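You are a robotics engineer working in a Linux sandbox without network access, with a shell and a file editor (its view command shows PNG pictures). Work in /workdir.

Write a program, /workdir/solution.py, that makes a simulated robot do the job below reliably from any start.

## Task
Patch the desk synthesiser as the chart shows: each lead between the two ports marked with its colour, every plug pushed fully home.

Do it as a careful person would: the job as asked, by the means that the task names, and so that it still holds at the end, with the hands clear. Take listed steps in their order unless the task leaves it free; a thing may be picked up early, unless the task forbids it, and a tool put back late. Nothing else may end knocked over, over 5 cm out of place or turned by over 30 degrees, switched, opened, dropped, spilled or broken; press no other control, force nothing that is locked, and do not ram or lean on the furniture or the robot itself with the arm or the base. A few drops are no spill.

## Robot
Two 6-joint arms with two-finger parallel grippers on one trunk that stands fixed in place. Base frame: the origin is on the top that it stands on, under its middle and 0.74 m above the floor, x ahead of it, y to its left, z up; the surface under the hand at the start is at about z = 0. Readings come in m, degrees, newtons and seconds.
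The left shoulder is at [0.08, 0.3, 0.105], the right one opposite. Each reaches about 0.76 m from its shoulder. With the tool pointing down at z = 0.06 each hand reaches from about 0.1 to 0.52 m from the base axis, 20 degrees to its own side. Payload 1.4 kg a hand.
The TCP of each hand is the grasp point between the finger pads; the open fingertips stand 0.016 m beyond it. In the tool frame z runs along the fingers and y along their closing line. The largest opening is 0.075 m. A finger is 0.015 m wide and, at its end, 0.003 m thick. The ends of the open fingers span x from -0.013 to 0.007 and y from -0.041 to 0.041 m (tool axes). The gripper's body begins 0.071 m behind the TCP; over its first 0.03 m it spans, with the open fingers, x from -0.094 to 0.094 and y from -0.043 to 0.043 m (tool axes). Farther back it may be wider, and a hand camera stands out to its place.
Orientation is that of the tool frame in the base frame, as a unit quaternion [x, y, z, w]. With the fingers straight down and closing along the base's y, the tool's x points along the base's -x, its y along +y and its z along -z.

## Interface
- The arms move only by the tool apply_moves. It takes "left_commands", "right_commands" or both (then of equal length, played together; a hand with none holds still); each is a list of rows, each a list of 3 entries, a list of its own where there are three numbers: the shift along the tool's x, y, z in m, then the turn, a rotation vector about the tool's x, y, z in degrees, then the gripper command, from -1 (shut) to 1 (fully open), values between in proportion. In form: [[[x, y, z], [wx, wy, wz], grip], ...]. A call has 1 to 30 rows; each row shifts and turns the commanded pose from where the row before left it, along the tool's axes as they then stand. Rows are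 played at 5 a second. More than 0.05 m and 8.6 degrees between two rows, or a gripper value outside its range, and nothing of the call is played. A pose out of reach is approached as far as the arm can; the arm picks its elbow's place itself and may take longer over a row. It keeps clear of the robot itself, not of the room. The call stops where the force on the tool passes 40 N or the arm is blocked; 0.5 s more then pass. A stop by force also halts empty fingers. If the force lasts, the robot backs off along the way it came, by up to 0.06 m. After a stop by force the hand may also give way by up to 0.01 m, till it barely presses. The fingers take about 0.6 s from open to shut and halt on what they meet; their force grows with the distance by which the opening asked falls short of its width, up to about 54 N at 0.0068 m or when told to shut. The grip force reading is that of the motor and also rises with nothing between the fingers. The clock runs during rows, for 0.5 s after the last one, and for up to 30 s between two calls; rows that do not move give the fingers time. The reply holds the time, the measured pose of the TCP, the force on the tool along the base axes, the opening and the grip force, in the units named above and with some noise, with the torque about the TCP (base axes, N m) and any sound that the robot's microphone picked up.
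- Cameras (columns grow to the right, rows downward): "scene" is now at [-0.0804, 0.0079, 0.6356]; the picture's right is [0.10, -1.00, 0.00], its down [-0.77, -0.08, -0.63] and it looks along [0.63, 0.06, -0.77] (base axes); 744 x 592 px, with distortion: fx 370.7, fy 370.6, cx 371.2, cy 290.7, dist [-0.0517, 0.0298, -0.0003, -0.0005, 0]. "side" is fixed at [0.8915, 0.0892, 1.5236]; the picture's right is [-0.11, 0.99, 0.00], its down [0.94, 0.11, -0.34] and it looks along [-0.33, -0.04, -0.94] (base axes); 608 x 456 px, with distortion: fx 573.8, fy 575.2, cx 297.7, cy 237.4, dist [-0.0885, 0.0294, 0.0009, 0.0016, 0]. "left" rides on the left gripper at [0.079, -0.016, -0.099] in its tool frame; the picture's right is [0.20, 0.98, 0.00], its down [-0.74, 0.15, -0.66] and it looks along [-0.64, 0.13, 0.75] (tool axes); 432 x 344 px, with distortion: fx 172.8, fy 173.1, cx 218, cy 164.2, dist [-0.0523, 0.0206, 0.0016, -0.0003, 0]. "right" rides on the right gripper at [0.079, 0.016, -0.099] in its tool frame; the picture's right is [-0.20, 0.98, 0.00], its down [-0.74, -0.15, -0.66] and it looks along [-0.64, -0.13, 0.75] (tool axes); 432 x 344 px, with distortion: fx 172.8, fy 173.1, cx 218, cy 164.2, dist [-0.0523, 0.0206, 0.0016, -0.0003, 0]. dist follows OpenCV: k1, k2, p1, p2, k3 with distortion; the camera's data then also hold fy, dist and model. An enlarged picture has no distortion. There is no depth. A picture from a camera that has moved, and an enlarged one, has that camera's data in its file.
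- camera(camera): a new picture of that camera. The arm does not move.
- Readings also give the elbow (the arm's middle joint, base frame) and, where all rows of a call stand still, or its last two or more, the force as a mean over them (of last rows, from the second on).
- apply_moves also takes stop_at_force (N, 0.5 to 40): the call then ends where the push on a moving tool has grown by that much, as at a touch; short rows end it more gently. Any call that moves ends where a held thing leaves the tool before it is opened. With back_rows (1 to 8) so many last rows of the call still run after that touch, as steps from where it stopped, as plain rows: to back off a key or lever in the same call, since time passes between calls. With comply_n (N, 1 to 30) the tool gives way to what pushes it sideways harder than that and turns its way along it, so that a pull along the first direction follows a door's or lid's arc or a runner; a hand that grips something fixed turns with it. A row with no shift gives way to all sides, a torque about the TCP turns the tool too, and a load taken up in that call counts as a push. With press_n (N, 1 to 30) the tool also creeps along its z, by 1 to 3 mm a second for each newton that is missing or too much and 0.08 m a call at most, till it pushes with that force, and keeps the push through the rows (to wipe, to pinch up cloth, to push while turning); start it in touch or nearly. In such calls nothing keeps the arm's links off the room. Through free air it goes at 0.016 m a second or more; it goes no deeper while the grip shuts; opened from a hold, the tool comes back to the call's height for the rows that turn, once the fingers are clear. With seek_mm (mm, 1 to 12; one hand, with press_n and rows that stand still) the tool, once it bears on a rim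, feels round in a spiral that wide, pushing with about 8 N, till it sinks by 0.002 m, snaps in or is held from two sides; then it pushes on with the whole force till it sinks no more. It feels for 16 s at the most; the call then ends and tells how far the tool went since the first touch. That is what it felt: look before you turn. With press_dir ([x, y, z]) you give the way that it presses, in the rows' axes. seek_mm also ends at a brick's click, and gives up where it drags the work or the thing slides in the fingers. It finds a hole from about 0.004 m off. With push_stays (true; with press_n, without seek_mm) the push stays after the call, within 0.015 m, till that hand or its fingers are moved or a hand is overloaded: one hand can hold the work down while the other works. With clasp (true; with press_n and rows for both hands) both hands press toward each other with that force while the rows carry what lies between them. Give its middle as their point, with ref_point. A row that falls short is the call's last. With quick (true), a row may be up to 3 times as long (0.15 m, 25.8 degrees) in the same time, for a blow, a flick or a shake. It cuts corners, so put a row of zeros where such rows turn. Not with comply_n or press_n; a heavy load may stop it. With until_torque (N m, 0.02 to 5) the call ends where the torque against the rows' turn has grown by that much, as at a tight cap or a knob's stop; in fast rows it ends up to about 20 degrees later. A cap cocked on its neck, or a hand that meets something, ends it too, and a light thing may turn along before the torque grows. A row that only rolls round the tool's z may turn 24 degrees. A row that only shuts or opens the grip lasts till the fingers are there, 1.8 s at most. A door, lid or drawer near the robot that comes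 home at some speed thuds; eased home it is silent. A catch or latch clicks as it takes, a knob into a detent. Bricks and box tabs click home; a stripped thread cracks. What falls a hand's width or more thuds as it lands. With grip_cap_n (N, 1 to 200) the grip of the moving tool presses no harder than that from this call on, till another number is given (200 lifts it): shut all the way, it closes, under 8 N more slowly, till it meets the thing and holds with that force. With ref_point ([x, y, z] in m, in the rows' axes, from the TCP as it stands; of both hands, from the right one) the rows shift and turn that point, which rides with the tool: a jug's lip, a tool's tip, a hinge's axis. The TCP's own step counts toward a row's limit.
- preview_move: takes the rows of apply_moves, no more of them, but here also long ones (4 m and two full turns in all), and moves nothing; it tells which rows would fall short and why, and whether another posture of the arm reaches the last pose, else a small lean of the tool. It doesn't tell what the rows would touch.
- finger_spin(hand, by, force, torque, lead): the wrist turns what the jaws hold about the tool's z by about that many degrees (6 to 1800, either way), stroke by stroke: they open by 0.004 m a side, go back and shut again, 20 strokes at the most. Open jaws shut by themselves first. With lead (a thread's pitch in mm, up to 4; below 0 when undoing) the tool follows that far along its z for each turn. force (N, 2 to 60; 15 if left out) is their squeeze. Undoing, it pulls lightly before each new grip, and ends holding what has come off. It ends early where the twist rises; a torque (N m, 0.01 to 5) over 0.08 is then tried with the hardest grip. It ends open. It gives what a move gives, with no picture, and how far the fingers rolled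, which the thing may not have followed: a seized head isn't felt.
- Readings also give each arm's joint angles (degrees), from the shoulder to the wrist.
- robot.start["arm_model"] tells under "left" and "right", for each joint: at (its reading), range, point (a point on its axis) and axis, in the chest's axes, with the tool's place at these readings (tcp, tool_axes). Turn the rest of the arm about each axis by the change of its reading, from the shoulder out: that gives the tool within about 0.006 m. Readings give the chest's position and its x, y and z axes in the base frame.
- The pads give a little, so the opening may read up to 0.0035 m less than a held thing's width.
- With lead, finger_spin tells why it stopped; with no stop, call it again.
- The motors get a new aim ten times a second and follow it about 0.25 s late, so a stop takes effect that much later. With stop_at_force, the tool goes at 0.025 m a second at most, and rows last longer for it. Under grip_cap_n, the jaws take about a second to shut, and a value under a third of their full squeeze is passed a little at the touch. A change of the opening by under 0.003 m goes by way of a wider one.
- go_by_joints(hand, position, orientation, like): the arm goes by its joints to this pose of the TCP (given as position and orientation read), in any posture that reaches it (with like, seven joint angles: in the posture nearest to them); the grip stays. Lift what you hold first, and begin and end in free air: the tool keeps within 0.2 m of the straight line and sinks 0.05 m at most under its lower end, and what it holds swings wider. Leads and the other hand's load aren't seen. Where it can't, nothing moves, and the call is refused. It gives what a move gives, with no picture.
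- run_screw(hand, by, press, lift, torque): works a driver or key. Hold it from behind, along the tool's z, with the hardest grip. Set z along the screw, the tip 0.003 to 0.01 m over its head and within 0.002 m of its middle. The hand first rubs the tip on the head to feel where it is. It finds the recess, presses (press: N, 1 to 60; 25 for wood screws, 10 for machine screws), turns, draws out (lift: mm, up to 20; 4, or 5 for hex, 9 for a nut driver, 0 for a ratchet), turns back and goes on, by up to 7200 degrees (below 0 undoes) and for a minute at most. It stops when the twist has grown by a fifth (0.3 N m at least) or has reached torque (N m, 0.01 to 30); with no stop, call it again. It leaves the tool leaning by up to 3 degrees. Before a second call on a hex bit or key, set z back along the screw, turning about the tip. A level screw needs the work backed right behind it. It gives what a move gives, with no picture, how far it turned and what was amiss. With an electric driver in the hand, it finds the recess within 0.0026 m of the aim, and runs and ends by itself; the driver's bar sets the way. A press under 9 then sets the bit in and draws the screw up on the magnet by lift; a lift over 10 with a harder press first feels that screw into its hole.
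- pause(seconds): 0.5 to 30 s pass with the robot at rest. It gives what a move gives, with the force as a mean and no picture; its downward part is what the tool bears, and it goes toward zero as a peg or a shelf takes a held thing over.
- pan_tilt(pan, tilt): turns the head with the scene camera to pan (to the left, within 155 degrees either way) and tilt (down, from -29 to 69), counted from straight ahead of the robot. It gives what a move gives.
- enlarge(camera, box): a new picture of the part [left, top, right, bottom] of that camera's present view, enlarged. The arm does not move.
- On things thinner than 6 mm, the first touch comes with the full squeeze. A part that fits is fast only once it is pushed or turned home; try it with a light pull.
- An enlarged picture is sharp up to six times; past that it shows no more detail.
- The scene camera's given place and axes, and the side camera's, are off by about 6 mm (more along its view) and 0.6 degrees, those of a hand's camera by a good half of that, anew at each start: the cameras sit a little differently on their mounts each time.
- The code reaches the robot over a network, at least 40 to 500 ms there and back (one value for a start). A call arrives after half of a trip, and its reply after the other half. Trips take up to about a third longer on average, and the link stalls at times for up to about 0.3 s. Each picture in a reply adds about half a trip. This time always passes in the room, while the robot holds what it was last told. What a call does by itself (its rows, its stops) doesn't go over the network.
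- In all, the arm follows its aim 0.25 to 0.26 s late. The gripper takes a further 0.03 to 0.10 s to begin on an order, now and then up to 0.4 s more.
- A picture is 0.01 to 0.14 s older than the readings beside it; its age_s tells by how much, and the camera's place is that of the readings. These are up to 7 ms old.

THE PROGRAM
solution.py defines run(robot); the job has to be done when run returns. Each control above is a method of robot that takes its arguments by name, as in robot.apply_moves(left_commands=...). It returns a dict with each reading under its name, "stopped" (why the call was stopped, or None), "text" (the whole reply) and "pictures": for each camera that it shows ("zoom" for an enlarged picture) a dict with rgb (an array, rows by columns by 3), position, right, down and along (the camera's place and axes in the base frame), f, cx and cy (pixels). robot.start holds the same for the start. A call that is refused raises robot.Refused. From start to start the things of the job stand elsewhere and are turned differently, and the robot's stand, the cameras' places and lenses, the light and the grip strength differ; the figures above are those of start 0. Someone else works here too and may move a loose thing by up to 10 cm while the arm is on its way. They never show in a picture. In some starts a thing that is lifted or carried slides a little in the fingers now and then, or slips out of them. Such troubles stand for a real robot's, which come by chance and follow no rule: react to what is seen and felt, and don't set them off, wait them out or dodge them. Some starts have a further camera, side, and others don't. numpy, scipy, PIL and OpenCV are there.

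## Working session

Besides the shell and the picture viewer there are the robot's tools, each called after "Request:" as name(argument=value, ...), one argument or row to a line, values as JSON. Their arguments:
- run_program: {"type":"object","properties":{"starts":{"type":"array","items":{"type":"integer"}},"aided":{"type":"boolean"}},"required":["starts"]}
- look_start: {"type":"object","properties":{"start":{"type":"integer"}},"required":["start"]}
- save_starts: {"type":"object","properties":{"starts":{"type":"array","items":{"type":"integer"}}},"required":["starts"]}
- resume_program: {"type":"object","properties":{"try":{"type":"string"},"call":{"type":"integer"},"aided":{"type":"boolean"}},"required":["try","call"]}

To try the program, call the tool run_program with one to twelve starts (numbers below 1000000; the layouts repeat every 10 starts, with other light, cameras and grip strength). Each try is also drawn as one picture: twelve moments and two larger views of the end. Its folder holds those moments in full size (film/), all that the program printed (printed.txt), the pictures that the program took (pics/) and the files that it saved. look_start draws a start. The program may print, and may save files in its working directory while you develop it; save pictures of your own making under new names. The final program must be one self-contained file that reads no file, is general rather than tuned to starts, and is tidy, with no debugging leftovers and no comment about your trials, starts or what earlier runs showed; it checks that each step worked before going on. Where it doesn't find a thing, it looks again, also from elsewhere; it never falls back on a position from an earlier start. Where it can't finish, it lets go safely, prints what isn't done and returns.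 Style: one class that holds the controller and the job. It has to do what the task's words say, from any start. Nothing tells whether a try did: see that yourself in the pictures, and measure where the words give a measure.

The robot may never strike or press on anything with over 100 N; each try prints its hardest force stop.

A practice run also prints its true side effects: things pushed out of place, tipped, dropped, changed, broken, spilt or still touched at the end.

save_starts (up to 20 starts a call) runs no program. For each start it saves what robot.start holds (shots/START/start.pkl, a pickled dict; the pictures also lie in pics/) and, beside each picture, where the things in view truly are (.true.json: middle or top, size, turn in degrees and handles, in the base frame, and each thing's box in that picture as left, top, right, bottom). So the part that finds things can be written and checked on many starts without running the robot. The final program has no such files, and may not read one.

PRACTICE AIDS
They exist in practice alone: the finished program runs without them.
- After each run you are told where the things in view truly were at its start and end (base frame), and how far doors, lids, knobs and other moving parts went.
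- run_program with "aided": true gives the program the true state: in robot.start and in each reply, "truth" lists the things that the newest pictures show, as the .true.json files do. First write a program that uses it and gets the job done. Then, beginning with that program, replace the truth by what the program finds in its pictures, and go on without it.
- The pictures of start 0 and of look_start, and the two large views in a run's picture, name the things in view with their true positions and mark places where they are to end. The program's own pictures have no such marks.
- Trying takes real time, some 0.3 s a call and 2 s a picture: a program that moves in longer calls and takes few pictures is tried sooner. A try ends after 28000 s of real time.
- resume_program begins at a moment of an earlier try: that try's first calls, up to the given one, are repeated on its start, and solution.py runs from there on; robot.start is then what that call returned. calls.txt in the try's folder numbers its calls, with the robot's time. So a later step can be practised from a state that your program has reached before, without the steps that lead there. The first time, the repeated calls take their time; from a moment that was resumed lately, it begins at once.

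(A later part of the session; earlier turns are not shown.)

View /workdir/tmp/o.png

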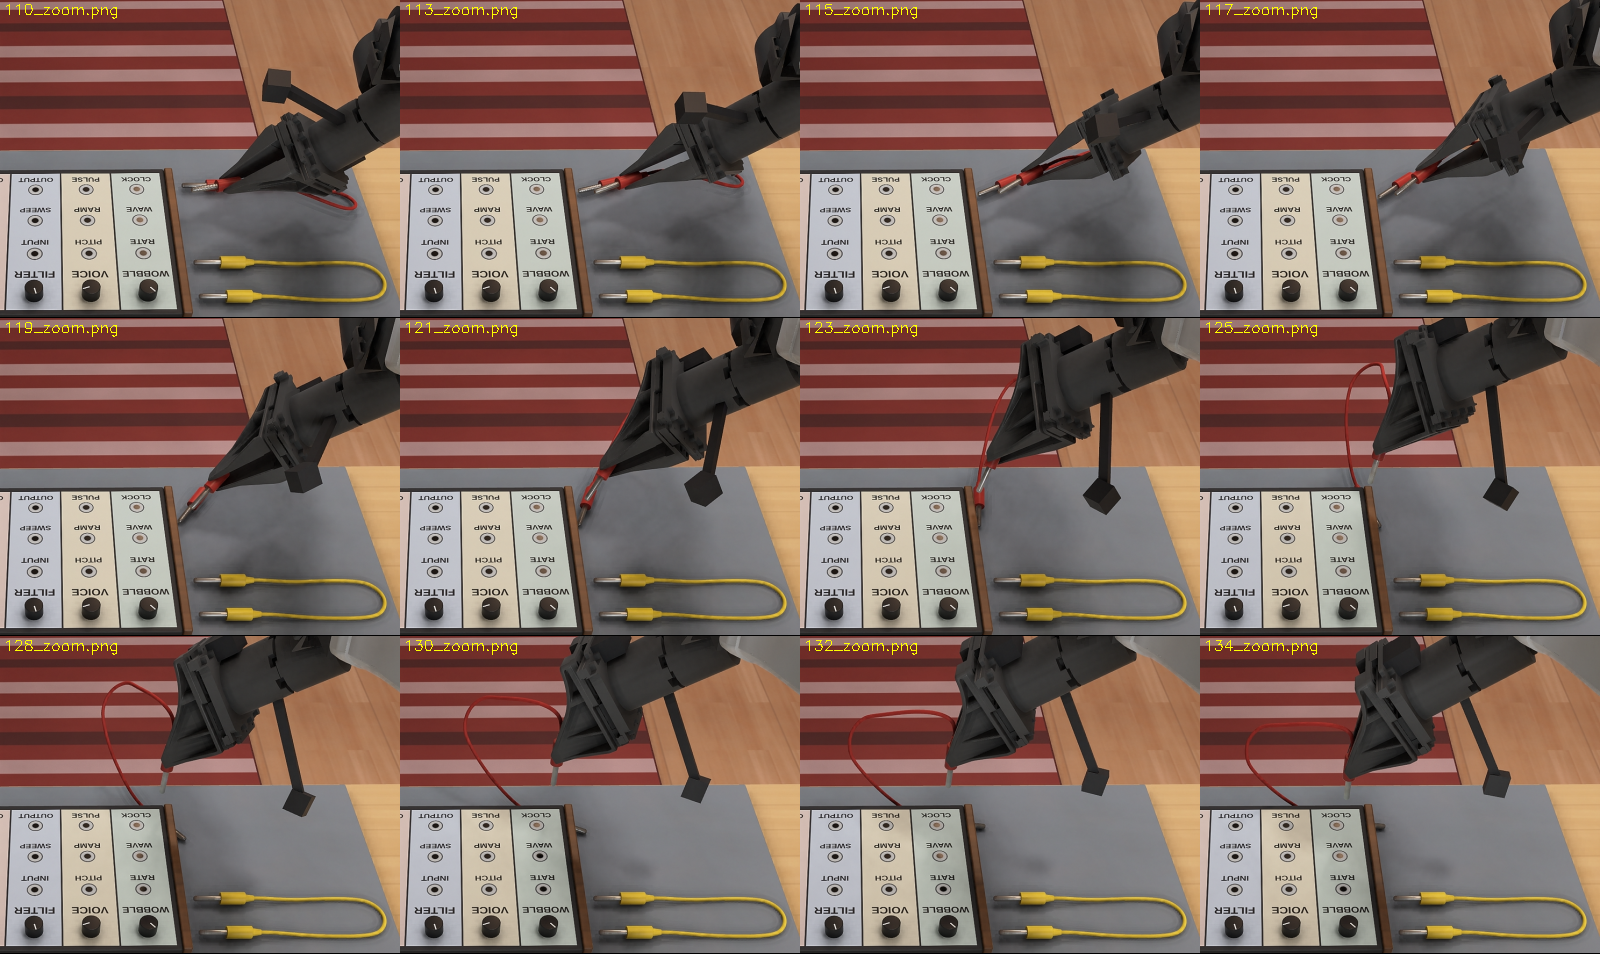

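```bash
cd /workdir && ls && wc -l src/* && cat src/a_head.py src/b_motion.py
```

```text
__pycache__
base.py
cal0.py
cal1.py
dev.py
e1.py
e2.py
e3.py
e4.py
e5.py
e6.py
e7.py
ed.py
film.py
geo0.py
geo1.py
lg.sh
mk.sh
off.py
p1.py
pics
plot.py
pv.py
runs
shots
show.py
solution.py
src
start0
t1.py
t10.py
t2.py
t3.py
t4.py
t5.py
t6.py
t7.py
t8.py
t9.py
tmp
tools.py
vis.py
x1.py
x2.py
x3.py
x4.py
x5.py
x6.py
  228 src/a_head.py
  158 src/b_motion.py
  222 src/c_vision.py
  210 src/d_plugs.py
  113 src/e_plan.py
  363 src/f_steps.py
 1294 total
"""Patches the desk synthesiser as its chart shows.

The printed ports of the panel are the reference for all cameras and both arms.
A plug is taken at a slant, so that leaning the hand the other way stands it
upright; it is steered into its port by sight, pushed home and checked.
Lengths are in metres and angles in radians, unless they are marked with DEG.
"""
import contextlib
import itertools
from types import SimpleNamespace

import cv2
import numpy as np
from scipy.optimize import least_squares, linear_sum_assignment
from scipy.spatial.transform import Rotation

DEG = np.pi / 180
X, Y, Z = np.eye(3)
HANDS = {"left": 1, "right": -1}

# Arm: link lengths, the tool seen from the wrist, joint ranges and stiffness (N m).
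SHOULDER_OUT, UPPER_ARM, FOREARM, WRIST = 0.02, 0.2641, 0.2522, 0.0739
TOOL = np.array([0.044, 0, 0.1663])
JOINT_LOW = np.array([-120, -22, 8, -87, -87, -117]) * DEG
JOINT_HIGH = np.array([120, 100, 150, 87, 87, 117]) * DEG
STIFFNESS = np.array([80, 80, 80, 10, 10, 10])

# Synthesiser, in a frame at its middle port: five columns of three ports.
PANEL_Z, MAT_Z = 0.055, 0.009
PORTS = np.array([[0.048 * row, 0.058 * col, 0] for col in range(-2, 3) for row in range(-1, 2)])
KNOBS = PORTS[1::3] + [-0.104, 0, 0]

# Chart, in the plane of its sheet: a dot for each port, then the dots of the legend.
SHEET_AXES = np.array([[0.5, 0, 0.866], [0, 1, 0], [-0.866, 0, 0.5]])
SHEET_DOTS = np.array([[-0.2 + 0.0432 * row, -0.177 + 0.0522 * col, 0]
                       for col in range(5) for row in range(3)]
                      + [[-0.2525 + 0.042 * row, 0.075, 0] for row in range(6)])

# Plug: its point is the shoulder between body and shaft, its axis runs to the tip.
SHAFT, SHAFT_RADIUS, BODY, BODY_RADIUS, TAIL = 0.03, 0.0031, 0.028, 0.007, 0.038
CABLE = 0.32
PINCH = np.array([-0.001, 0, 0.0105])  # where the fingers hold the middle of a plug's body

# Angles between the fingers and a held plug, positive with its tip on the camera's side.
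SLANTS = np.outer([1, -1], [26, 33, 40, 46, 50, 53, 56, 60, 65, 71, 80, 90, 100, 110, 122]).ravel() * DEG
STANDS = abs(SLANTS) < 75 * DEG  # those at which it can be stood in a port
HEADINGS = np.arange(-180, 180, 5) * DEG

# Lead colours: hue and its spread in degrees, and the least saturation.
COLOURS = {"red": (3, 11, 0.42), "orange": (24, 10, 0.55), "yellow": (50, 13, 0.42),
           "green": (122, 35, 0.22), "blue": (219, 20, 0.33), "white": None}


class Setback(Exception):
    """A step did not work; the job looks again and may try it anew."""


def norm(v):
    return np.linalg.norm(v, axis=-1)


def dot(a, b):
    return (a * b).sum(-1)


def unit(v):
    return v / np.maximum(norm(v), 1e-12)[..., None]


def ramp(x, low, high):
    return np.clip((x - low) / (high - low), 0, 1)


def turn(axis, angle):
    """Rotation matrices about one axis, for any array of angles."""
    cross = np.cross(np.eye(3), axis)
    angle = np.asarray(angle)[..., None, None]
    return np.eye(3) + np.sin(angle) * cross + (1 - np.cos(angle)) * (cross @ cross)


def pose(place, axes=np.eye(3)):
    place = np.asarray(place)
    frame = np.zeros(np.broadcast_shapes(place.shape[:-1], axes.shape[:-2]) + (4, 4))
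    frame[..., :3, :3], frame[..., :3, 3], frame[..., 3, 3] = axes, place, 1
    return frame


def twist(motion):
    """The pose made of a shift and a rotation vector."""
    return pose(motion[:3], Rotation.from_rotvec(motion[3:]).as_matrix())


def aimed(heading, lean):
    """Tool axes with the fingers leaning from straight down toward a heading, the camera behind them."""
    return turn(Z, heading) @ turn(Y, np.pi - np.asarray(lean))


def shifted(frame, shift):
    return pose(frame[..., :3, 3] + shift, frame[..., :3, :3])


def out_of(frame, points):
    return points @ frame[:3, :3].T + frame[:3, 3]


def into(frame, points):
    return (points - frame[:3, 3]) @ frame[:3, :3]


def grid(*ranges):
    return np.stack(np.meshgrid(*ranges, indexing="ij"), -1)


def box_distance(points, low, high):
    beyond = np.maximum(low - points, points - high)
    return norm(np.maximum(beyond, 0)) + np.minimum(beyond.max(-1), 0)


def line_distance(points, start, end):
    along = np.clip((points - start) @ (end - start) / dot(end - start, end - start), 0, 1)
    return norm(points - start - along[..., None] * (end - start))


def project(view, points):
    local = into(view.frame, points)
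    return local[..., :2] / np.maximum(local[..., 2:], 1e-3) * view.f + view.centre


def sample(view, image, points):
    """The values of an image of this view at points in the room; zero outside it."""
    pixels = project(view, points).reshape(-1, 2).astype(np.float32)
    padded = np.pad(np.clip(pixels, -9, 9999), ((0, -len(pixels) % 256), (0, 0)))
    values = cv2.remap(image, padded.reshape(-1, 256, 2), None, cv2.INTER_LINEAR)
    return values.reshape(len(padded), -1)[:len(pixels)].reshape(points.shape[:-1] + image.shape[2:])


def in_picture(view, points):
    pixels = project(view, points)
    return ((pixels > 1) & (pixels < np.array(view.rgb.shape[1::-1]) - 2)).all(-1)


class Patcher:
    """The controller of both arms and the patching job."""

    def __init__(self, robot):
        self.robot = robot
        self.reading = robot.start
        self.random = np.random.default_rng(0)
        self.lenses = dict(robot.start["pictures"])
        self.scene_fix = np.eye(4)
        self.synth = self.mat = None
        self.chart = pose([0.265, 0, 0], SHEET_AXES)  # kept clear of, widely, till it has been seen
        self.marks = []
        self.overview = []
        self.plugs = []
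        self.wanted = {}
        self.arms = {}
        for hand, side in HANDS.items():
            base = np.array(robot.start["arm_model"][hand]["point"][0]) * [1, 1, 0]
            arm = SimpleNamespace(hand=hand, side=side, base=base + robot.start["chest position"],
                                  grip=1.0, held=None, errors=np.zeros(18), sightings=[])
            arm.command = self.read_pose(arm)
            arm.mount = np.linalg.inv(arm.command) @ self.camera_pose(self.lenses[hand])
            self.arms[hand] = arm

    # Kinematics

    @staticmethod
    def chain(arm, joints):
        """The tool's pose, and a point and the axis of each joint."""
        swing, shoulder, elbow, bend, wag, roll = np.moveaxis(joints, -1, 0)
        plane = turn(Z, swing)
        points = [arm.base + 0 * plane[..., 0], arm.base + SHOULDER_OUT * plane[..., 0]]
        for length, pitch in zip((UPPER_ARM, FOREARM, WRIST), np.cumsum([shoulder, elbow, bend], 0)):
            link = plane @ turn(Y, pitch)
            points.append(points[-1] + length * link[..., 2])
        tool = link @ turn(X, -wag) @ turn(Z, roll)
        axes = [plane[..., 2]] + [plane[..., 1]] * 3 + [-link[..., 0], tool[..., 2]]
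        return pose(points[-1] + tool @ TOOL, tool), np.stack(points + points[-1:], -2), np.stack(axes, -2)

    @staticmethod
    def solve(arm, tool):
        """The joint angles for tool poses; the elbow comes out straight beyond reach."""
        wrist = tool[..., :3, 3] - tool[..., :3, :3] @ TOOL - arm.base
        swing = np.arctan2(wrist[..., 1], wrist[..., 0])
        axes = turn(Z, -swing) @ tool[..., :3, :3]
        pitch = np.arctan2(axes[..., 0, 2], axes[..., 2, 2]) % (2 * np.pi)
        wag = np.arcsin(np.clip(axes[..., 1, 2], -1, 1))
        roll = np.arctan2(axes[..., 1, 0], axes[..., 1, 1])
        out = norm(wrist[..., :2]) - SHOULDER_OUT - WRIST * np.sin(pitch)
        up = wrist[..., 2] - WRIST * np.cos(pitch)
        fold = (out ** 2 + up ** 2 - UPPER_ARM ** 2 - FOREARM ** 2) / (2 * UPPER_ARM * FOREARM)
        elbow = np.arccos(np.clip(fold, -1, 1))
        shoulder = np.arctan2(out, up) - np.arctan2(FOREARM * np.sin(elbow), UPPER_ARM + FOREARM * np.cos(elbow))
        return np.stack([swing, shoulder, elbow, pitch - shoulder - elbow, wag, roll], -1)

    def joint_errors(self, arm, joints, errors):
        """How far the joints truly are from their readings: offsets, and sag under the hand."""
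        tool, points, axes = self.chain(arm, joints)
        weight = (tool @ [-0.035, 0, -0.1, 1])[..., None, :3]
        lever = dot(np.cross(weight - points, -Z), axes)
        return errors[:6] + lever * np.r_[0, errors[6:9], 0, 0]

    def true_pose(self, arm, joints, errors=None):
        errors = arm.errors if errors is None else errors
        return shifted(self.chain(arm, joints + self.joint_errors(arm, joints, errors))[0], errors[9:12])

    def joints_for(self, arm, tool):
        """The joint readings at which the tool truly has these poses."""
        joints = self.solve(arm, shifted(tool, -arm.errors[9:12]))
        return joints - self.joint_errors(arm, joints - arm.errors[:6], arm.errors)

    def read_pose(self, arm):
        axes = Rotation.from_quat(self.reading[arm.hand + "_orientation"]).as_matrix()
        return pose(self.reading[arm.hand + "_position"], axes)

    def joints(self, arm):
        """The joints as read, less the play by which the first one trails its motor."""
        joints = self.solve(arm, self.read_pose(arm))
        joints[0] -= 0.16 * DEG * np.tanh((self.solve(arm, arm.command)[0] - joints[0]) / (0.1 * DEG))
        return joints

    def tool(self, arm):
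        return self.true_pose(arm, self.joints(arm))

    def opening(self, arm):
        return self.reading[arm.hand + "_gripper_width"]

    # Motion

    def play(self, arm, path, step=0.04, swing=8 * DEG):
        """Sends the arm along straight pieces between sets of joint angles."""
        corners, poses = [self.solve(arm, arm.command), *path], [arm.command]
        for start, end in zip(corners, corners[1:]):
            probe = self.chain(arm, np.linspace(start, end, 11))[0]
            hops = np.linalg.inv(probe[:-1]) @ probe[1:]
            need = max(norm(hops[:, :3, 3]).max() / step, Rotation.from_matrix(hops[:, :3, :3]).magnitude().max() / swing)
            poses.extend(self.chain(arm, np.linspace(start, end, int(10 * need) + 2)[1:])[0])
        hops = np.linalg.inv(poses[:-1]) @ poses[1:]
        turns = Rotation.from_matrix(hops[:, :3, :3]).as_rotvec(degrees=True)
        rows = [[hop[:3, 3].tolist(), vector.tolist(), arm.grip] for hop, vector in zip(hops, turns)]
        arm.command = poses[-1]
        for first in range(0, len(rows), 30):
            self.send(arm, rows[first:first + 30])

    def send(self, arm, rows, **options):
        self.reading = self.robot.apply_moves(**{arm.hand + "_commands": rows}, **options)
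        self.overview = []
        stopped = self.reading["stopped"]
        if stopped or "out of reach" in self.reading["text"]:
            arm.command = self.read_pose(arm)
            if not stopped:
                with contextlib.suppress(self.robot.Refused):
                    self.reading = self.robot.go_by_joints(hand=arm.hand, position=self.reading[arm.hand + "_position"],
                                                           orientation=self.reading[arm.hand + "_orientation"])
            raise Setback(f"the {arm.hand} arm fell short: {stopped or 'out of reach'}")

    def set_fingers(self, arm, opening):
        arm.grip = float(2 * opening / 0.075 - 1)
        self.send(arm, [[[0, 0, 0], [0, 0, 0], arm.grip]] * 2)

    def steer(self, arm, now, goal, give=1.0):
        """One step that moves the command by what the tool lacks, never far past where it is."""
        lack = Rotation.from_matrix(goal[:3, :3] @ now[:3, :3].T).as_rotvec()
        axes = Rotation.from_rotvec(lack).as_matrix() @ arm.command[:3, :3]
        wish = self.solve(arm, pose(arm.command[:3, 3] + goal[:3, 3] - now[:3, 3], axes))
        there, lead = self.joints_for(arm, goal), give * np.array([1.2, 1.5, 1.8, 2.5, 2.5, 2]) * DEG
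        self.play(arm, [np.clip(wish, there - lead, there + lead)], 0.008, 3 * DEG)

    def settle(self, arm, goal, tolerance, tries=6):
        for _ in range(tries):
            if norm(self.tool(arm)[:3, 3] - goal[:3, 3]) < tolerance:
                break
            self.steer(arm, self.tool(arm), goal)
        return norm(self.tool(arm)[:3, 3] - goal[:3, 3])

    def glide(self, arm, goal, step=0.012):
        """Moves the tool along a straight line."""
        start = self.tool(arm)
        change = Rotation.from_matrix(start[:3, :3].T @ goal[:3, :3]).as_rotvec()
        shares = np.linspace(0, 1, 4)[1:, None]
        poses = pose(start[:3, 3] + shares * (goal - start)[:3, 3],
                     start[:3, :3] @ Rotation.from_rotvec(shares * change).as_matrix())
        self.play(arm, np.clip(self.joints_for(arm, poses), JOINT_LOW, JOINT_HIGH), step, 4 * DEG)

    def travel(self, arm, goal):
        """Moves to a set of joint angles by a short way that keeps clear of things."""
        start = self.joints(arm)
        shares = np.linspace(0, 1, 25)
        bends = np.sin(np.pi * shares[:, None] * [1, 2, 3]) / [1, 1.5, 3]
        line = start + shares[:, None] * (goal - start)
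        ends = self.clearance(arm, line[[0, -1]], self.opening(arm), arm.held)
        room = np.minimum(0.022 if arm.held else 0.035, np.minimum(ends[0] + 0.12 * shares, ends[1] + 0.12 * shares[::-1]) - 0.002)
        best, spread = np.zeros((1, 3, 6)), np.array([5, 7, 9, 12, 12, 12]) * DEG
        for _ in range(8):
            paths = np.clip(line + bends @ best, JOINT_LOW, JOINT_HIGH)
            tools = self.true_pose(arm, paths)
            lack = np.maximum(room - self.clearance(arm, paths, self.opening(arm), arm.held), 0)
            trouble = (lack * (1 + lack / 0.01) + self.brush(arm, paths) + self.strain(arm, tools)).sum(1)
            length = (norm(np.diff(tools[..., :3, 3], axis=1)) + 0.05 * norm(np.diff(paths, axis=1))).sum(1)
            order = np.argsort(10 * trouble + length)
            if len(best) == 1 and trouble[0] < 0.003:
                break
            keep = best[order[:4]]
            best = np.r_[keep, keep[self.random.integers(len(keep), size=36)] + self.random.normal(size=(36, 3, 6)) * spread]
            spread = spread * 0.72
        self.play(arm, paths[order[0], 2::2], *((0.02, 6 * DEG) if arm.held else ()))

    def reach(self, arm, goal, opening):
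        """Brings an empty hand to a set of joint angles, with the other arm out of the way."""
        for other in self.arms.values():
            if other is not arm:
                self.rest(other)
        arm.grip = float(2 * opening / 0.075 - 1)
        self.travel(arm, goal)

    def rest(self, arm):
        """Draws the arm back to its own side, out of the head camera's way."""
        joints = np.array([0, -12, 82, 70, 0, 0]) * DEG
        if abs(self.joints(arm) - joints).max() > 4 * DEG:
            self.travel(arm, joints)

    # Keeping clear

    @staticmethod
    def hand_balls(arm, opening):
        """Balls (x, y, z, radius) that fill the fingers, the gripper and its camera."""
        balls = [(0.085, -0.017 * arm.side, -0.106, 0.02), (-0.044, 0, -0.12, 0.034), (-0.044, 0, -0.166, 0.04)]
        balls += [(x, -0.2 * x * arm.side, -0.108, 0.008) for x in (0.01, 0.03, 0.05)]
        balls += [(x, y, -0.08, 0.021) for x in (-0.075, -0.044, -0.013) for y in (-0.026, 0.026)]
        for back in (0.002, 0.009, 0.02, 0.035, 0.055):
            radius = 0.0015 + 0.14 * back
            for x in np.linspace(0.007 - radius, 1.5 * radius - 0.006 - 1.1 * back, 2 + int(back / 0.02)):
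                balls += [(x, side * (opening / 2 + radius), 0.016 - back, radius) for side in (-1, 1)]
        return np.array(balls)

    def clearance(self, arm, joints, opening, skip=None, tips=True):
        """The least gap between the hand, with what it holds, and the things on the desk."""
        tools, balls = self.true_pose(arm, joints), self.hand_balls(arm, opening)
        if arm.held and tips:
            balls = np.r_[balls, [[*arm.grasp.point + t * arm.grasp.axis, 0.005] for t in (0, 0.013, 0.026)]]
        points = (balls[:, :3] @ np.swapaxes(tools[..., :3, :3], -1, -2) + tools[..., None, :3, 3]).astype("f4")
        local = into(self.synth, points)
        gaps = np.minimum(points[..., 2], box_distance(into(self.mat, points), [-0.18, -0.405, -1], [0.163, 0.405, -0.046]))
        gaps = np.minimum(gaps, box_distance(local, [-0.128, -0.15, -1], [0.08, 0.15, 0]))
        if not tips:
            gaps = gaps + 0.008 * ramp(balls[:, 2], -0.07, -0.01)
        mirrored = np.dstack([local[..., 0], abs(local[..., 1]), local[..., 2]]).reshape(local.shape)
        gaps = np.minimum(gaps, box_distance(mirrored, [-0.132, 0.15, -1], [0.084, 0.162, 0.004]))
        gaps = np.minimum(gaps, box_distance(mirrored, [-0.114, -1, -1], [-0.094, 0.126, 0.017]))
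        gaps = np.minimum(gaps, self.chart_distance(points) - (0 if self.wanted else 0.035))
        gaps = np.minimum(gaps, norm(points[..., :2] - arm.base[:2]) - 0.12)
        for plug in self.plugs:
            if plug is not skip and plug.point is not None and all(plug is not each.held for each in self.arms.values()):
                gaps = np.minimum(gaps, line_distance(points, plug.point + 0.023 * plug.axis,
                                                      plug.point - TAIL * plug.axis) - BODY_RADIUS)
        other = next(each for each in self.arms.values() if each is not arm)
        tool, links, _ = self.chain(other, self.joints(other))
        gaps = np.minimum(gaps, line_distance(points, links[3], tool[:3, 3]) - 0.09)
        return (gaps - balls[:, 3]).min(-1)

    def chart_distance(self, points):
        return box_distance(into(self.chart, points), [-0.305, -0.21, -0.004], [0, 0.21, 0])

    def brush(self, arm, joints):
        """How far the upper arm or the forearm would reach into the chart."""
        links = self.chain(arm, joints + arm.errors[:6])[1] + arm.errors[9:12]
        shares = np.linspace(0, 1, 14)[:, None]
        points = np.concatenate([links[..., i:i + 1, :] * (1 - shares) + links[..., i + 1:i + 2, :] * shares
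                                 for i in (1, 2)], -2)
        radii = np.tile(0.028 + 0.06 * (shares[:, 0] - 0.45) ** 2, 2)
        return np.maximum(radii - self.chart_distance(points), 0).max(-1)

    def strain(self, arm, tools):
        """How much too high, or too far from its other end, a held plug would be."""
        if not arm.held:
            return 0
        tails = (tools @ np.append(arm.grasp.point - (TAIL + 0.015) * arm.grasp.axis, 1))[..., :3]
        mate = arm.held.mate
        excess = 0.3 * np.maximum(tails[..., 2] - 0.2, 0)
        if mate.point is not None:
            span = norm(tails - mate.point + (TAIL + 0.015) * mate.axis)
            allowed = np.maximum(CABLE - (0.13 if mate.port is None else 0.08), np.maximum(span[..., :1], span[..., -1:]))
            excess = excess + np.maximum(span - allowed, 0)
        return excess
```

```bash
cd /workdir && cat src/c_vision.py
```

```text
    # Cameras

    @staticmethod
    def camera_pose(picture):
        axes = np.array([picture["right"], picture["down"], picture["along"]]).T
        return pose(picture["position"], Rotation.from_matrix(axes).as_matrix())

    def camera_frame(self, camera):
        if camera == "scene":
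            return self.scene_fix @ self.camera_pose(self.lenses["scene"])
        arm = self.arms[camera]
        return self.tool(arm) @ arm.mount @ twist(arm.errors[12:])

    def look(self, camera, targets, margin=0.02):
        """An enlarged view of one or more places, as far as the camera takes them in."""
        lens, frame = self.lenses[camera], self.camera_frame(camera)
        whole = SimpleNamespace(frame=frame, f=lens["f"], centre=[lens["cx"], lens["cy"]])
        full = np.array(lens["rgb"].shape[1::-1])
        rim = np.reshape(targets, (-1, 1, 3)) + margin * np.r_[frame[:3, :2].T, -frame[:3, :2].T]
        rim = np.clip(project(whole, rim.reshape(-1, 3)), 0, full)
        half = full / 2 * np.clip((np.ptp(rim, axis=0) / full).max(), 1 / 7, 1)
        middle = np.clip((rim.min(0) + rim.max(0)) / 2, half, full - half)
        box = np.r_[middle - half, middle + half].round().astype(int).tolist()
        picture = self.robot.enlarge(camera=camera, box=box)["pictures"]["zoom"]
        return SimpleNamespace(camera=camera, frame=frame, rgb=picture["rgb"].astype(np.float32) / 255,
                               f=picture["f"], centre=np.array([picture["cx"], picture["cy"]]), layers={},
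                               hands=[(arm, self.tool(arm), self.opening(arm)) for arm in self.arms.values()])

    # Panel and chart

    @staticmethod
    def ink(view, frame, middle, half, step):
        """A face-on map of the dark print round a point of a plane."""
        xs, ys = (np.arange(-round(h / step), round(h / step) + 1) * step for h in half)
        points = out_of(frame, grid(xs, ys, [0])[:, :, 0] + middle)
        shown = in_picture(view, points)
        grey = sample(view, view.rgb, points).mean(-1)
        paper = cv2.morphologyEx(grey, cv2.MORPH_CLOSE, np.ones((int(0.011 / step) | 1,) * 2))
        return (paper - grey) / (paper + 0.08) * shown

    @staticmethod
    def ring(step, radius, hole):
        reach = round(0.0108 / step)
        r = norm(grid(*[np.arange(-reach, reach + 1) * step] * 2))
        soft = max(0.0006, 0.8 * step)
        return (0.8 * ramp(hole - r, -soft / 2, soft / 2) + 0.6 * np.exp(-((r - radius) / soft) ** 2)).astype("f4")

    @staticmethod
    def best_shift(responses, spots, step):
        """Where a pattern of spots meets the most response, each in its map: mean and shift."""
        total = sum(np.roll(response, -(spot[:2] / step).round().astype(int), (0, 1))
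                    for response, spot in zip(responses, spots)) / len(spots)
        index = np.unravel_index(total.argmax(), total.shape)
        return total.max(), np.append((index - (np.array(total.shape) - 1) / 2) * step, 0)

    @staticmethod
    def widened(response):
        return cv2.GaussianBlur(cv2.dilate(np.maximum(response, 0) ** 2, np.ones((7, 7))), (0, 0), 1.5)

    def search_panel(self, view, guess, reach, turns):
        """The pose near the guess at which the panel's marks show best in this view."""
        ink, responses = self.ink(view, guess, 0, (reach + 0.09, reach + 0.14), 0.0008), []
        for _, pattern in self.marks:
            pattern = cv2.GaussianBlur(pattern, (3, 3), 0)[::2, ::2]
            padded = np.pad(ink, [(size // 2, (size - 1) // 2) for size in pattern.shape])
            responses.append(self.widened(cv2.matchTemplate(padded, pattern, cv2.TM_CCOEFF_NORMED)))
        spots = np.array([middle for middle, _ in self.marks])
        fits = [(*self.best_shift(responses, spots @ turn(Z, yaw).T, 0.0008), yaw) for yaw in turns]
        _, shift, yaw = max(fits, key=lambda fit: fit[0])
        return guess @ pose(shift, turn(Z, yaw))

    def match_marks(self, view, synth, reach):
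        """The panel's marks that show within reach of where they should, and their pixels."""
        step, found, pixels = 0.0004, [], []
        for middle, pattern in self.marks:
            half = (np.array(pattern.shape) // 2) * step
            if not in_picture(view, out_of(synth, middle + grid([-1, 1], [-1, 1], [0]) * [*half, 0] * 0.7)).all():
                continue
            match = cv2.matchTemplate(self.ink(view, synth, middle, half + reach, step), pattern, cv2.TM_CCOEFF_NORMED)
            i, j = np.unravel_index(match.argmax(), match.shape)
            if match[i, j] < 0.66 or not (0 < i < len(match) - 1 and 0 < j < match.shape[1] - 1):
                continue
            fine = [(a - c) / min(2 * (a - 2 * b + c), -1e-9)
                    for a, b, c in (match[i - 1:i + 2, j], match[i, j - 1:j + 2])]
            shift = (np.add((i, j), fine) - (np.array(match.shape) - 1) / 2) * step
            found.append(middle)
            pixels.append(project(view, out_of(synth, middle + [*shift, 0])))
        return np.reshape(found, (-1, 3)), np.reshape(pixels, (-1, 2))

    def register(self, view, slack=0.003):
        """Corrects the view's pose by the marks on the panel; returns how many of them agree."""
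        first, motion = view.frame, np.zeros(6)
        spread = np.repeat([slack, 3 * slack], 3)

        def misses(motion):
            view.frame = first @ twist(motion * spread)
            return np.r_[(project(view, out_of(self.synth, found)) - pixels).ravel() / 0.4, motion]

        for reach in (0.014, 0.003):
            found, pixels = self.match_marks(view, self.synth, reach)
            for loss in ("soft_l1", "cauchy"):
                motion = least_squares(misses, motion, loss=loss, f_scale=1.5, max_nfev=40).x
            agreeing = (norm(misses(motion)[:-6].reshape(-1, 2)) < 3).sum()
        if agreeing < 2:
            view.frame = first
        return agreeing

    def find_panel(self):
        """Finds the synthesiser, corrects the head camera by it and learns its lettering."""
        ahead = pose([0.43, 0, PANEL_Z])
        for pan, tilt in ((0, 55), (-20, 50), (20, 50), (0, 40)):
            self.reading = self.robot.pan_tilt(pan=pan, tilt=tilt)
            self.lenses["scene"] = self.robot.camera(camera="scene")["pictures"]["scene"]
            view = self.look("scene", ahead[:3, 3], 0.28)
            self.marks = [(port, self.ring(0.0004, 0.0081, 0.0038)) for port in PORTS]
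            self.synth = self.search_panel(view, ahead, 0.2, np.arange(-40, 41, 2) * DEG)
            view = self.look("scene", self.synth[:3, 3], 0.13)
            if self.follow_panel(view, self.synth) and self.register(view) >= 12:
                self.scene_fix = view.frame @ np.linalg.inv(self.camera_pose(self.lenses["scene"]))
                for label in np.r_[PORTS + 0.0175 * X, PORTS[::3] - 0.027 * X]:
                    self.marks.append((label, self.ink(view, self.synth, label, (0.0072, 0.018), 0.0004)))
                self.mat = self.synth
                return
        raise Setback("the synthesiser was not found")

    def follow_panel(self, view, guess):
        """Slides and turns the synthesiser's pose on the desk till it fits a head camera view."""
        found, pixels = self.match_marks(view, guess, 0.008)
        if len(found) < 5:
            return False

        def moved(slide):
            return guess @ pose([*slide[:2], 0], turn(Z, slide[2]))

        fit = least_squares(lambda slide: (project(view, out_of(moved(slide), found)) - pixels).ravel(),
                            np.zeros(3), loss="soft_l1")
        if np.median(abs(fit.fun)) > 4:
            return False
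        self.synth = moved(fit.x)
        return True

    def track_panel(self):
        """Checks where the synthesiser stands now; returns the head camera's view of it."""
        view = self.look("scene", self.synth[:3, 3], 0.13)
        if not self.follow_panel(view, self.synth):
            guess = self.search_panel(self.look("scene", self.synth[:3, 3], 0.25), self.synth, 0.13, np.arange(-30, 31, 2) * DEG)
            view = self.look("scene", guess[:3, 3], 0.13)
            if not self.follow_panel(view, guess):
                raise Setback("the synthesiser's ports do not show")
        for plug in self.plugs:
            if plug.port is not None:
                plug.point = np.append(self.hole(plug.port)[:2], plug.point[2])
        return view

    def hole(self, port):
        return out_of(self.synth, PORTS[port])

    def learn_errors(self, arm, view):
        """Refits the arm's errors to all camera poses that the panel has shown so far."""
        arm.sightings.append((self.joints(arm), view.frame))
        joints, frames = map(np.array, zip(*arm.sightings))
        spread = np.repeat([2 * DEG, 0.02, 0.002, 0.003, 0.005, 0.4 * DEG], [9, 2, 1, 2, 1, 3])
        probes = np.array([[0, 0, 0.04, 1], [0.06, 0, 0.16, 1], [-0.06, 0, 0.16, 1], [0, -0.08, 0.16, 1]]).T

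        def misses(errors):
            cameras = self.true_pose(arm, joints, errors * spread) @ arm.mount @ twist((errors * spread)[12:])
            return np.r_[((cameras - frames) @ probes)[:, :3].ravel() / 0.0007, errors]

        arm.errors = least_squares(misses, arm.errors / spread, loss="soft_l1", f_scale=2).x * spread

    def read_chart(self, view):
        """Finds the chart in a view and notes the colour that it gives each port."""
        step, fits = 0.001, []
        for x, yaw in itertools.product(np.arange(0.2, 0.33, 0.012), np.arange(-12, 13, 3) * DEG):
            sheet = pose([x, 0, 0], turn(Z, yaw) @ SHEET_AXES) @ pose([-0.15, 0, 0])
            response = self.widened(self.dot_response(view, sheet, (0.15, 0.32), step))
            score, shift = self.best_shift(itertools.repeat(response), SHEET_DOTS + 0.15 * X, step)
            fits.append((score - abs(shift[0]), sheet @ pose(shift + 0.15 * X)))
        sheet = max(fits, key=lambda fit: fit[0])[1]
        spots, scores = [], []
        for spot in SHEET_DOTS:
            response = self.dot_response(view, sheet @ pose(spot), (0.018, 0.018), step / 2)
            index = np.unravel_index(response.argmax(), response.shape)
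            spots.append(spot + np.append(np.subtract(index, len(response) // 2) * step / 2, 0))
            scores.append(response.max())
        pixels = project(view, out_of(sheet, np.array(spots)))

        def standing(place):
            return pose([*place[:2], 0], turn(Z, place[2]) @ SHEET_AXES)

        fit = least_squares(lambda place: (project(view, out_of(standing(place), SHEET_DOTS)) - pixels).ravel(),
                            [*sheet[:2, 3], 0], loss="soft_l1")
        if min(scores[:15]) < 0.3 or np.median(abs(fit.fun)) > 2.5:
            return False
        patch = grid([-1, 0, 1], [-1, 0, 1], [0]).reshape(-1, 3) * 0.003
        spots = np.array(spots)[:, None] + patch
        fill = np.median(sample(view, view.rgb, out_of(sheet, spots)), 1)
        beside = np.concatenate([spots + 0.018 * Y, spots - 0.018 * Y], 1)
        paper = np.percentile(sample(view, view.rgb, out_of(sheet, beside)).mean(-1), 70, axis=1)
        likeness = np.array([self.colour_map(fill[None], colour, 2)[0] for colour in COLOURS])
        likeness[-1] *= ramp(fill.mean(1) / paper, 0.8, 1.2)
        rows, ports = linear_sum_assignment(np.repeat(likeness[:, :15], 2, 0), maximize=True)
        if likeness[rows // 2, ports].min() < 0.1:
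            return False
        self.chart = standing(fit.x)
        self.wanted = dict(zip(COLOURS, ports.reshape(-1, 2).tolist()))
        return True

    @staticmethod
    def dot_response(view, sheet, half, step):
        """A face-on map of how much each place of the sheet looks like the middle of a dot."""
        xs, ys = (np.arange(-round(h / step), round(h / step) + 1) * step for h in half)
        image = sample(view, view.rgb, out_of(sheet, grid(xs, ys, [0])[:, :, 0])).min(-1)
        down, across = np.gradient(cv2.GaussianBlur(image, (0, 0), 0.0006 / step))
        slope = (down + 1j * across) ** 2
        slope /= abs(slope) + (12 * step) ** 2
        offsets = grid(*[np.arange(-round(0.012 / step), round(0.012 / step) + 1) * step] * 2) @ [1, 1j]
        rim = np.exp(-((abs(offsets) - 0.0085) / 0.0016) ** 2)
        rim = rim / rim.sum() * np.exp(2j * np.angle(offsets))
        return sum(cv2.matchTemplate(part(slope).astype("f4"), part(rim).astype("f4"), cv2.TM_CCORR)
                   for part in (np.real, np.imag))
```

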